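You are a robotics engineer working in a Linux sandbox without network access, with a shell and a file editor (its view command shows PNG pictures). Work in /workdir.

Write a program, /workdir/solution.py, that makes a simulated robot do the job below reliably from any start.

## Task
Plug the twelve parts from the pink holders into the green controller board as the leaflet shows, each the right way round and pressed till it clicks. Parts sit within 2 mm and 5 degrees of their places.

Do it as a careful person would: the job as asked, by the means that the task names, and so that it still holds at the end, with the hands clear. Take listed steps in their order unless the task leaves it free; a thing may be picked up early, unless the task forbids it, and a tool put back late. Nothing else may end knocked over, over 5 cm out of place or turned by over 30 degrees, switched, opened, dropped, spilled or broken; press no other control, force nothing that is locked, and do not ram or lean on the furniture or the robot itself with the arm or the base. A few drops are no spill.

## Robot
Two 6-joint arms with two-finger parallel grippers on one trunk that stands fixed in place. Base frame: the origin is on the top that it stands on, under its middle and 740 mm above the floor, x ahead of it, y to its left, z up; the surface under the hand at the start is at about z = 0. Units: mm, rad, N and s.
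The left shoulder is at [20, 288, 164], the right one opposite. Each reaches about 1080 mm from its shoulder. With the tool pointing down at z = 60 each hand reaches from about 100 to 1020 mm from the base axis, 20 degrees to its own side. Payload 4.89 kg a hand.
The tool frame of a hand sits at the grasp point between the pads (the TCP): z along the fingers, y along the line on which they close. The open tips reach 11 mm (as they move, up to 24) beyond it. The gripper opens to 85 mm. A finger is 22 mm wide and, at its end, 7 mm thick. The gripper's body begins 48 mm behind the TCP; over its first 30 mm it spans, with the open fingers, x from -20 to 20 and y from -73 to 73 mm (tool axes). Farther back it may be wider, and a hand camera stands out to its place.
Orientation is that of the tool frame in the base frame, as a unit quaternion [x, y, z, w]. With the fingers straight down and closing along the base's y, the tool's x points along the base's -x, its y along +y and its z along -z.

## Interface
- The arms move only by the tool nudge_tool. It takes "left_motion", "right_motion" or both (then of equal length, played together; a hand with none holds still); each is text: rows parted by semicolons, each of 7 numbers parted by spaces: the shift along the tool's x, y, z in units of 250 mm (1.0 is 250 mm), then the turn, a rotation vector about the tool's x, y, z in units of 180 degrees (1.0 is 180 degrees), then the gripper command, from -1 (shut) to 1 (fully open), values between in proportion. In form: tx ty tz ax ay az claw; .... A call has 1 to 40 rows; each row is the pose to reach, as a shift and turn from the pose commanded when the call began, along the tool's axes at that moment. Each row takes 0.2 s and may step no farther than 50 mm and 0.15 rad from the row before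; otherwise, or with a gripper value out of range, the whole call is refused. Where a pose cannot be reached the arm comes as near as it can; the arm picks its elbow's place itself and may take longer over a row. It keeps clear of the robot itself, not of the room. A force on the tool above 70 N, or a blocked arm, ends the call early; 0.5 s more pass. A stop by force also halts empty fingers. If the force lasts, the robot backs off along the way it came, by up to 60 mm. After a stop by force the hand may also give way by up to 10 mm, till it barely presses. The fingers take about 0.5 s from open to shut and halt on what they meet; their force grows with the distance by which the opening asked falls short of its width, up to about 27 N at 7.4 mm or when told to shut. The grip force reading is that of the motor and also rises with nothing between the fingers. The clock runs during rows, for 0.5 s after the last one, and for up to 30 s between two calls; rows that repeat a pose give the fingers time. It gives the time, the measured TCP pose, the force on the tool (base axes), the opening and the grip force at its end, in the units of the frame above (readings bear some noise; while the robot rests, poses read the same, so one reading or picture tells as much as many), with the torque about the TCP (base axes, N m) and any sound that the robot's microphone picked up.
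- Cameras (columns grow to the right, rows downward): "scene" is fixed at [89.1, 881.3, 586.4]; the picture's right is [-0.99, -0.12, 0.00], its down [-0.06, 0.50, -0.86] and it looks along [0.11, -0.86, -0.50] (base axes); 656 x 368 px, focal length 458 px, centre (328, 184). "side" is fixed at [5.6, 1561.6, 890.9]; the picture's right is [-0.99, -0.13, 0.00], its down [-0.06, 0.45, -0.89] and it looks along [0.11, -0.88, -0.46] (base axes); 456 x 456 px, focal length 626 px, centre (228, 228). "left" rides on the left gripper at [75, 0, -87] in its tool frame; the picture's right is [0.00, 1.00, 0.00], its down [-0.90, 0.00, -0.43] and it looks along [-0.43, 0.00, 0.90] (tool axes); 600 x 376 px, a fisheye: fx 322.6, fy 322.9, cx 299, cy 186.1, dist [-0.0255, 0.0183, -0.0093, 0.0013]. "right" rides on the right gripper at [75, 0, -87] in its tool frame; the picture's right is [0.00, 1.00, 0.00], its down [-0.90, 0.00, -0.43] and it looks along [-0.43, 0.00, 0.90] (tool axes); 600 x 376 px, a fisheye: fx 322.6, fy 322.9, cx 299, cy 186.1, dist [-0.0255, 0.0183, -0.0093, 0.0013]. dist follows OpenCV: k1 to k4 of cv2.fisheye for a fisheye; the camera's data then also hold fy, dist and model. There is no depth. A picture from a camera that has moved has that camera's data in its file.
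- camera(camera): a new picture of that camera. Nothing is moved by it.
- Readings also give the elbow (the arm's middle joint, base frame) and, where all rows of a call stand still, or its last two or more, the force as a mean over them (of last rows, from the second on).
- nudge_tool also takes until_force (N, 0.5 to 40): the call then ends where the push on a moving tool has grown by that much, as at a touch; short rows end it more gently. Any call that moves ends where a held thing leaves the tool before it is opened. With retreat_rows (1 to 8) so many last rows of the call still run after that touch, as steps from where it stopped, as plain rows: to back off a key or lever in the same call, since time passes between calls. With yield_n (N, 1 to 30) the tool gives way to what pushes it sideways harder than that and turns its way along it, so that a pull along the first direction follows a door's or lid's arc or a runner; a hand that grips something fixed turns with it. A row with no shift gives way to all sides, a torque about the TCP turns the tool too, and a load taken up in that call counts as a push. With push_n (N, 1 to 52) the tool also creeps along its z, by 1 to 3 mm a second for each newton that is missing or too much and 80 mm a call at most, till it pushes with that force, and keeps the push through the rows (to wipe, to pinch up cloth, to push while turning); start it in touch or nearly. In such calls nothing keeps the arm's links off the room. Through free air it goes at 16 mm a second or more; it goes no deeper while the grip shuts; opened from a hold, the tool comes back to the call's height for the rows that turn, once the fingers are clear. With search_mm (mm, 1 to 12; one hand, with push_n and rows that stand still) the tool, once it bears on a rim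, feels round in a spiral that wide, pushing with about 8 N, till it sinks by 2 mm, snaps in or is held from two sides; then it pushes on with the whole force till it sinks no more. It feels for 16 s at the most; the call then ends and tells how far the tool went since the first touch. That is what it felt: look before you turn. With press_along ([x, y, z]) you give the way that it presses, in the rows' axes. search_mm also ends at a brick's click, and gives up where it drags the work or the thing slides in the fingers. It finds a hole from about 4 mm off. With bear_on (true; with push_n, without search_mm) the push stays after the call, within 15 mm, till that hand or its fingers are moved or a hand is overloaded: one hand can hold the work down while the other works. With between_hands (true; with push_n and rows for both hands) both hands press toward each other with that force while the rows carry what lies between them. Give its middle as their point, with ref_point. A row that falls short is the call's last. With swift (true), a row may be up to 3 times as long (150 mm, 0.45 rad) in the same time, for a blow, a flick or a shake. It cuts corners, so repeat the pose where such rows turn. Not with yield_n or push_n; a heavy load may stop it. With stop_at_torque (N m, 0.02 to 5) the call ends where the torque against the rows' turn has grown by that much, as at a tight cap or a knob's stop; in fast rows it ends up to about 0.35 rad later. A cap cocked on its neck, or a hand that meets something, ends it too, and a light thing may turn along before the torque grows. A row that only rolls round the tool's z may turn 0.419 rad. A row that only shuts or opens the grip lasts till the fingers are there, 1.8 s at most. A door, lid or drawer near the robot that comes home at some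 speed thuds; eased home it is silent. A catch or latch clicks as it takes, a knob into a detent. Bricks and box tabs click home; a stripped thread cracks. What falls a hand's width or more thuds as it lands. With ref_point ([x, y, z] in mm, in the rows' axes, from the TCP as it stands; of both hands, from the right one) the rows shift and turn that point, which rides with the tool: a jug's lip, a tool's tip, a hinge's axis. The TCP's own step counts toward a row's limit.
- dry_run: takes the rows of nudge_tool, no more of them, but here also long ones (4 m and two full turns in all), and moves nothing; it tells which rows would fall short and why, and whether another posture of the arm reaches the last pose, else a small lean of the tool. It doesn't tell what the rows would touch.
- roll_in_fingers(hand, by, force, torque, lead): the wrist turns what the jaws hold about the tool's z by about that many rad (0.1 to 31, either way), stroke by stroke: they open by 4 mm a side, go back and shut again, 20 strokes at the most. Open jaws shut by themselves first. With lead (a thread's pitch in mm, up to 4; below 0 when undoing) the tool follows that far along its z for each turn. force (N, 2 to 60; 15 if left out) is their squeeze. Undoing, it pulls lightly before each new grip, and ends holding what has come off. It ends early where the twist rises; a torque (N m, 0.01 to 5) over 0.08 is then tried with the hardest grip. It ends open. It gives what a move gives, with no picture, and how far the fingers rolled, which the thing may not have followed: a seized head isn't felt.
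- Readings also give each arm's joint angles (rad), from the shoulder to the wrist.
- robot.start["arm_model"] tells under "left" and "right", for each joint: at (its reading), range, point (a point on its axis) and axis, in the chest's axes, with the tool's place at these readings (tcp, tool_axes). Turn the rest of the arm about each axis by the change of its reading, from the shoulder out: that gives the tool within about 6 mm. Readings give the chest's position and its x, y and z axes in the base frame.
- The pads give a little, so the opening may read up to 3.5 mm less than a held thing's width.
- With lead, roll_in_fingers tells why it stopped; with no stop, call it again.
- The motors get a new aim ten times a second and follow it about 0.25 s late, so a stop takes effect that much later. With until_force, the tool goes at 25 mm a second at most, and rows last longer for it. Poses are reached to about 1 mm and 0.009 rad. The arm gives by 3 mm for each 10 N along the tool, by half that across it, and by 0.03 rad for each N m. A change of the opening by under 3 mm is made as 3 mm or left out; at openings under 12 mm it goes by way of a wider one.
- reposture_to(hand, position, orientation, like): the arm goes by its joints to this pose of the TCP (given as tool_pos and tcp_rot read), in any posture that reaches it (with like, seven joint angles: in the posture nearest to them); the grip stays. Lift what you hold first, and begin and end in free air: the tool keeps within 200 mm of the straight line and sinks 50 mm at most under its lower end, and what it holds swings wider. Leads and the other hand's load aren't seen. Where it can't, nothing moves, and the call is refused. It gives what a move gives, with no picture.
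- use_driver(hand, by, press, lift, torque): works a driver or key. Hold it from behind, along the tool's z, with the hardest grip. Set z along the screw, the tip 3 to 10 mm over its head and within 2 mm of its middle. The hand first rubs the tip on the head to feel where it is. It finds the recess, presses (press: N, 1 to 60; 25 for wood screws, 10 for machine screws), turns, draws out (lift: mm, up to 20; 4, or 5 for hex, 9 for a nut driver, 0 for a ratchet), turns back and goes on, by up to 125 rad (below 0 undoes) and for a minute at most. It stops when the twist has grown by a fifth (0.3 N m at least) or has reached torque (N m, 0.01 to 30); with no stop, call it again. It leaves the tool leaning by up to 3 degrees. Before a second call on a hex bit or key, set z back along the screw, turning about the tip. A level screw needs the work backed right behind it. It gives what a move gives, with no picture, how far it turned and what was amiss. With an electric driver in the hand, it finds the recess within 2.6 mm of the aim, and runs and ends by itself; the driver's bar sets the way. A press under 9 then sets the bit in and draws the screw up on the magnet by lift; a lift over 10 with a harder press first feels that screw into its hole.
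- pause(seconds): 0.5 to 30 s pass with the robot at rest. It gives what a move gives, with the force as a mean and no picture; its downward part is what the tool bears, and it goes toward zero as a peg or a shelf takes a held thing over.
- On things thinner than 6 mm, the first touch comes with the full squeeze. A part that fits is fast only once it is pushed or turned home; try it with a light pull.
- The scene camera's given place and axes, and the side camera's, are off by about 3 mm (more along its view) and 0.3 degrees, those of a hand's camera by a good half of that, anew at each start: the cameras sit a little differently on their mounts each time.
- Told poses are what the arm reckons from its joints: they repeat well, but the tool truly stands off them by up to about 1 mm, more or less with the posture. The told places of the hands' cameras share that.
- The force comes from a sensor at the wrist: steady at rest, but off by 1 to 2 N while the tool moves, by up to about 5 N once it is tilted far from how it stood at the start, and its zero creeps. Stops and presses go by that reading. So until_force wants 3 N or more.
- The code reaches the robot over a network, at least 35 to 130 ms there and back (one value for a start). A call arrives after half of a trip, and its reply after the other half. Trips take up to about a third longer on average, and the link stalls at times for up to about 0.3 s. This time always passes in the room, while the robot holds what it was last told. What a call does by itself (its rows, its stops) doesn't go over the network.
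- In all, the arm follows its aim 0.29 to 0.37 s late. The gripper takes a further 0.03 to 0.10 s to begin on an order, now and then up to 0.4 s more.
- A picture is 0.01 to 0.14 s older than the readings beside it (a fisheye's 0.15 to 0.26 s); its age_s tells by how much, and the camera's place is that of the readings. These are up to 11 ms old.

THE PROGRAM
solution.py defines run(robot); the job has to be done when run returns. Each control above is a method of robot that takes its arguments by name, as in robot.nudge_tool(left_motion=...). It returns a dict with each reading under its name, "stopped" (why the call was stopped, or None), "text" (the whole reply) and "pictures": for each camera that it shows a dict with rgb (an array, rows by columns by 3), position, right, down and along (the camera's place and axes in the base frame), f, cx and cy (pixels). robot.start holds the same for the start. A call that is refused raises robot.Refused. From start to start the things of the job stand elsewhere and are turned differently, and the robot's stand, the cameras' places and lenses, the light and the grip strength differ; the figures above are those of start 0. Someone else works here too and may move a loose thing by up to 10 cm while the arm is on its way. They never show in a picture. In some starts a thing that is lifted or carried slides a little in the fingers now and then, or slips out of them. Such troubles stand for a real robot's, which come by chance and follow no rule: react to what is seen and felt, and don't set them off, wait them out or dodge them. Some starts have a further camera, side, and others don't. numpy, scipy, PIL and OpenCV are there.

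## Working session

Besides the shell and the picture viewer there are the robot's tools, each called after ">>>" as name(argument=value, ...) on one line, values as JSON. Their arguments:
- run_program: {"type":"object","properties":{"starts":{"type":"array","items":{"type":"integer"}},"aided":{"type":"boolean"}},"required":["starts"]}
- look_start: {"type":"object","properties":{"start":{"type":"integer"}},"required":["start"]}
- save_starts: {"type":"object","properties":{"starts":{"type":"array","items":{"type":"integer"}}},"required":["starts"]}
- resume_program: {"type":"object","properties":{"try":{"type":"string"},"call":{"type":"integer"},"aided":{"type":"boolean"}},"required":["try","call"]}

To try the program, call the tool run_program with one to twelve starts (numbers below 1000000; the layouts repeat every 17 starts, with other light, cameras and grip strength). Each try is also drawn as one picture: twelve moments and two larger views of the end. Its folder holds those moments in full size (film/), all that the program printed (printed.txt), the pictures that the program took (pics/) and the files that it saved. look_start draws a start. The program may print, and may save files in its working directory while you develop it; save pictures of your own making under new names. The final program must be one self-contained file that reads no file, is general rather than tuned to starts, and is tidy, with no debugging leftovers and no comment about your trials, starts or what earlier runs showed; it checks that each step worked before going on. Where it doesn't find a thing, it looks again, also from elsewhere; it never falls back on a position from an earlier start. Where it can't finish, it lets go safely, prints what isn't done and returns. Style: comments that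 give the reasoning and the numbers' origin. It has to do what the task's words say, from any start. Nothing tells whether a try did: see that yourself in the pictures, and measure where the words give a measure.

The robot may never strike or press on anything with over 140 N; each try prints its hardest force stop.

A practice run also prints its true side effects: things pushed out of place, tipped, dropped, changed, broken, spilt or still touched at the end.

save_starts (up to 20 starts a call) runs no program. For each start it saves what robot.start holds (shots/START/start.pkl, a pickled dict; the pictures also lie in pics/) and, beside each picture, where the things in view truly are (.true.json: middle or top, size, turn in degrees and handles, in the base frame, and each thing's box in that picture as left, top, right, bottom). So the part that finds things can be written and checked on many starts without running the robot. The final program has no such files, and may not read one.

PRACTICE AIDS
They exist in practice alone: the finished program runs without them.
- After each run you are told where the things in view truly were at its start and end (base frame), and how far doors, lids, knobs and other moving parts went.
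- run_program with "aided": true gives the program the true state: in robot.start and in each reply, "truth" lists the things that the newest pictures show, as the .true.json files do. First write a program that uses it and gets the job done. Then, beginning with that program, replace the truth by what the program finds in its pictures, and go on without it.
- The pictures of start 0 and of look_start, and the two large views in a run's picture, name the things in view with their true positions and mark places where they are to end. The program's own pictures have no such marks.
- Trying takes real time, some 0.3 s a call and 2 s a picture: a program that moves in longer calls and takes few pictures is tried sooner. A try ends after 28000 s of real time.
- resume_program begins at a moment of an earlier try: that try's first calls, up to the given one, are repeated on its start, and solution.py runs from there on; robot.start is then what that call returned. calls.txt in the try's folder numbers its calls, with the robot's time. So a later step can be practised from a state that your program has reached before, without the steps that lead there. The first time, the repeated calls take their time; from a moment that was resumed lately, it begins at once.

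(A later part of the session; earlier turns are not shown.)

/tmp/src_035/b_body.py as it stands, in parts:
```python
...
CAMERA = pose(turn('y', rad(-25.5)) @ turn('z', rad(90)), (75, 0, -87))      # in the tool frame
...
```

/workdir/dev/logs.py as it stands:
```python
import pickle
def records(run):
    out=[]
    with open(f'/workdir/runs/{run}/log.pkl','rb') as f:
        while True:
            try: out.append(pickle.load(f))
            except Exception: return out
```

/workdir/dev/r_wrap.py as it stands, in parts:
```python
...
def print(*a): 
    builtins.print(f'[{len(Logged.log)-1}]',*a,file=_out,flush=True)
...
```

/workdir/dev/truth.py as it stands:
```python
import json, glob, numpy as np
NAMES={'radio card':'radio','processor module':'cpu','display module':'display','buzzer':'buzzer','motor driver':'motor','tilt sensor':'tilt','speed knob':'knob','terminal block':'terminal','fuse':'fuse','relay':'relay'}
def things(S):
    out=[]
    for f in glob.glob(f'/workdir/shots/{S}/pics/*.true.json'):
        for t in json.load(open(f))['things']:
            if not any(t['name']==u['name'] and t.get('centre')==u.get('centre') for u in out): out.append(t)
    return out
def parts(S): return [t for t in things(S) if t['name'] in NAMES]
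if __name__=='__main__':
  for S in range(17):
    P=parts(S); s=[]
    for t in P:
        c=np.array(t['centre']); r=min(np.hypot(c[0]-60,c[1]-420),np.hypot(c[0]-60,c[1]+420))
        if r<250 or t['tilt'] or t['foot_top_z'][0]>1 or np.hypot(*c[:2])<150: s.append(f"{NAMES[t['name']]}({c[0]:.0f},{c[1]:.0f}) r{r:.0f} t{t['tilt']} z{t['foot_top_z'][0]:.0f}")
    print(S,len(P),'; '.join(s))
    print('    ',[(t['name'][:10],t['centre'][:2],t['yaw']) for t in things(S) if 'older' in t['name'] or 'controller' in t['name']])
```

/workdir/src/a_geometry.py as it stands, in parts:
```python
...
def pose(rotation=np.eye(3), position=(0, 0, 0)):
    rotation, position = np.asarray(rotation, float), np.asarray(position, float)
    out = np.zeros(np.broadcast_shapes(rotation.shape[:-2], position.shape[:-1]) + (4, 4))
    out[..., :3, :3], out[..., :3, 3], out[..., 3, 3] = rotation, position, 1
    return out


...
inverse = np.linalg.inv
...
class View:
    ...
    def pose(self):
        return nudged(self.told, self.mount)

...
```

```bash
cd /workdir && cat > dev/t_order3.py <<'EOF'
exec(open('/workdir/dev/lib.py').read())
import json,sys,cv2
d='/workdir/runs/037_start522'; tiles=[]
for f in sorted(glob.glob(d+'/pics/*.json')):
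    if 'left' not in f and 'right' not in f or 'true' in f: continue
    n=int(f.split('/')[-1][:3])
    if not 425<=n<=612: continue
    j=json.load(open(f)); cam=pose(np.array([j['right'],j['down'],j['along']]).T,j['position']); T=cam@inverse(CAMERA); p=T[:3,3]+15*T[:3,2]
    print(f.split('/')[-1],np.round(p),np.round(T[:3,2],2))
EOF
python3 dev/t_order3.py; ls runs/037_start522/film
```

```text
425_left.json [314. -18.  54.] [-0. -0. -1.]
432_left.json [449. 194.  40.] [ 0. -0. -1.]
435_left.json [370. 273.  56.] [-0.43  0.25 -0.87]
439_left.json [384. 195.  62.] [ 0. -0. -1.]
448_left.json [ 430. -279.   40.] [ 0. -0. -1.]
450_left.json [ 448. -204.   51.] [ 0.43  0.25 -0.87]
454_right.json [354.  96. 223.] [-0.26  0.   -0.97]
458_left.json [364.  97. 170.] [-0.26  0.   -0.97]
461_left.json [316. 183. 151.] [ 0.01 -0.5  -0.87]
463_left.json [247.  97.  56.] [-0.01 -0.   -1.  ]
465_left.json [281.  34.  47.] [ 0.14 -0.22 -0.97]
475_right.json [ 432. -217.   64.] [ 0. -0. -1.]
482_right.json [315. -77.  51.] [-0. -0. -1.]
490_right.json [202. 157.  32.] [ 0.  0. -1.]
492_right.json [222.  81.  44.] [ 0.43 -0.25 -0.87]
494_right.json [252.  29.  56.] [ 0.43  0.25 -0.87]
498_left.json [200.  86.  60.] [ 0.4   0.58 -0.71]
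506_left.json [ 445. -318.   41.] [ 0.61 -0.35 -0.71]
514_left.json [ 519. -324.   41.] [-0. -0. -1.]
516_left.json [ 444. -343.   52.] [-0.25 -0.43 -0.87]
518_left.json [ 389. -357.   33.] [-0.22  0.13 -0.97]
523_right.json [ 453. -325.   66.] [ 0. -0. -1.]
530_right.json [265.  39.  57.] [-0.  0. -1.]
536_right.json [265.  76. 223.] [ 0.01 -0.26 -0.97]
540_left.json [265.  87. 170.] [ 0.   -0.26 -0.97]
542_left.json [352.  39. 151.] [-0.5   0.   -0.87]
544_left.json [130.  45.  31.] [ 0. -0. -1.]
546_left.json [204.  26.  43.] [ 0.25 -0.43 -0.87]
548_left.json [256.  -2.  55.] [-0.26 -0.43 -0.86]
553_right.json [199.  48.  60.] [-0.39 -0.3  -0.87]
563_right.json [ 464. -319.   38.] [-0.75 -0.43 -0.5 ]
570_right.json [ 519. -324.   43.] [-0.  0. -1.]
573_right.json [ 452. -396.   34.] [-0.22 -0.13 -0.97]
576_right.json [ 457. -323.   66.] [-0.  0. -1.]
583_right.json [265.  39.  54.] [ 0. -0. -1.]
590_right.json [ 275. -347.   52.] [-0.  0. -1.]
594_right.json [ 336. -244.   43.] [-0.    0.25 -0.97]
596_right.json [ 226. -222.   70.] [-0.5   0.   -0.87]
602_left.json [ 277. -283.   78.] [ 0. -0. -1.]
609_left.json [265. -18.  56.] [ 0.  0. -1.]
00_0s.png
01_34s.png
02_96s.png
03_160s.png
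04_223s.png
05_321s.png
06_455s.png
07_631s.png
08_828s.png
09_1026s.png
10_1202s.png
11_1388s.png
```

```bash
cd /workdir && python3 - <<'EOF'
import cv2,numpy as np
d='runs/037_start522/pics/'
names=['439_left','448_left','454_right','458_left','475_right','482_right','530_right','536_right','540_left','583_right','602_left','609_left']
t=[]
for n in names:
    im=cv2.imread(d+n+'.png'); cv2.putText(im,n,(8,24),0,0.8,(0,255,255),2); t.append(im)
cv2.imwrite('/tmp/o522.png',np.vstack([np.hstack(t[i:i+3]) for i in range(0,12,3)]))
EOF
```

```text
(no output)
```

View /tmp/o522.png

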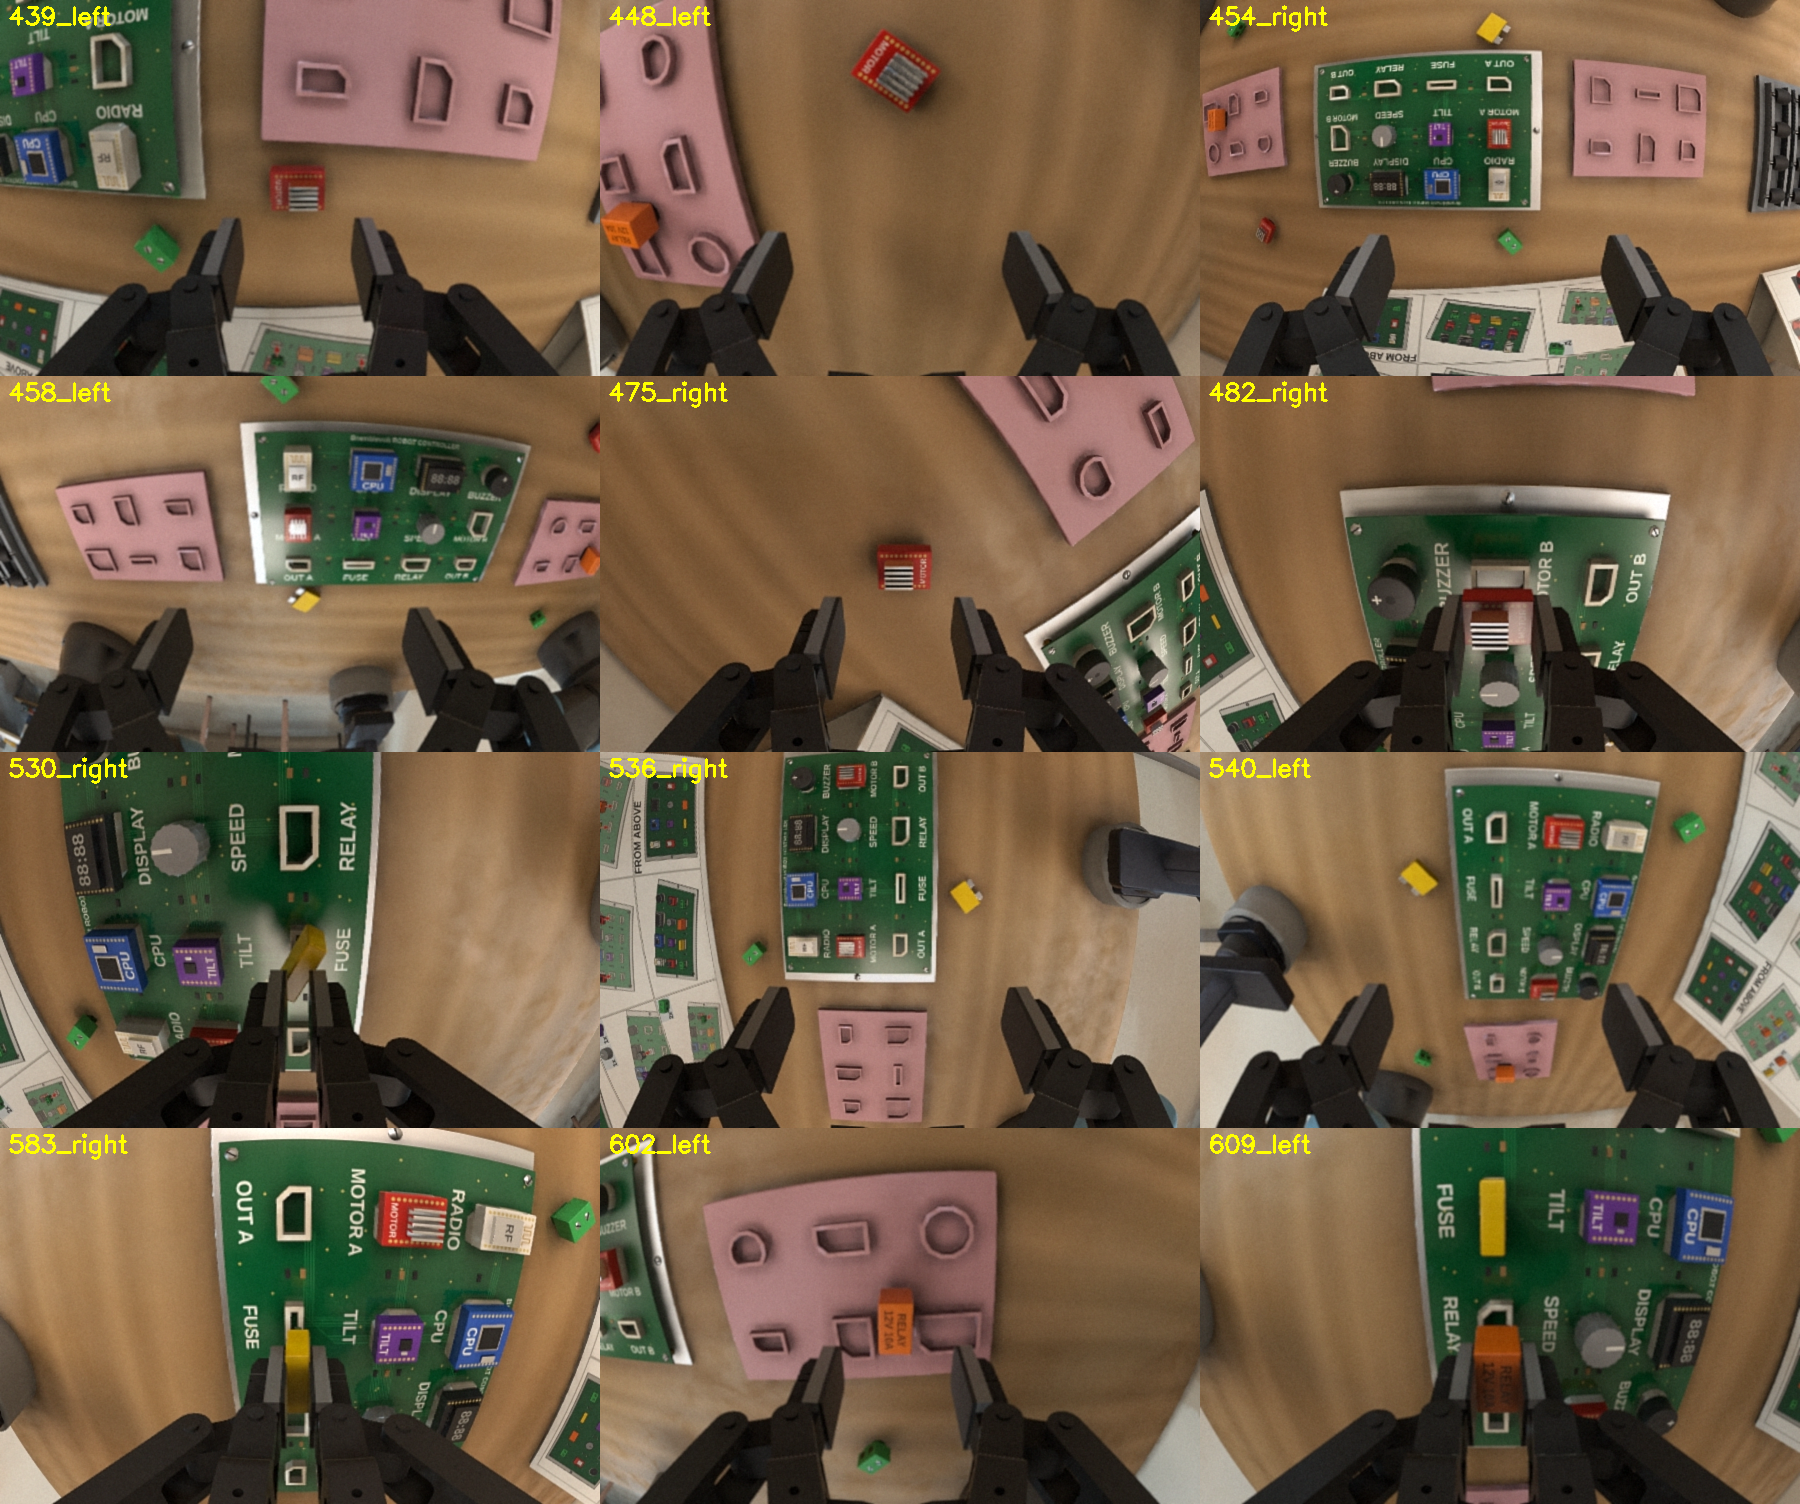

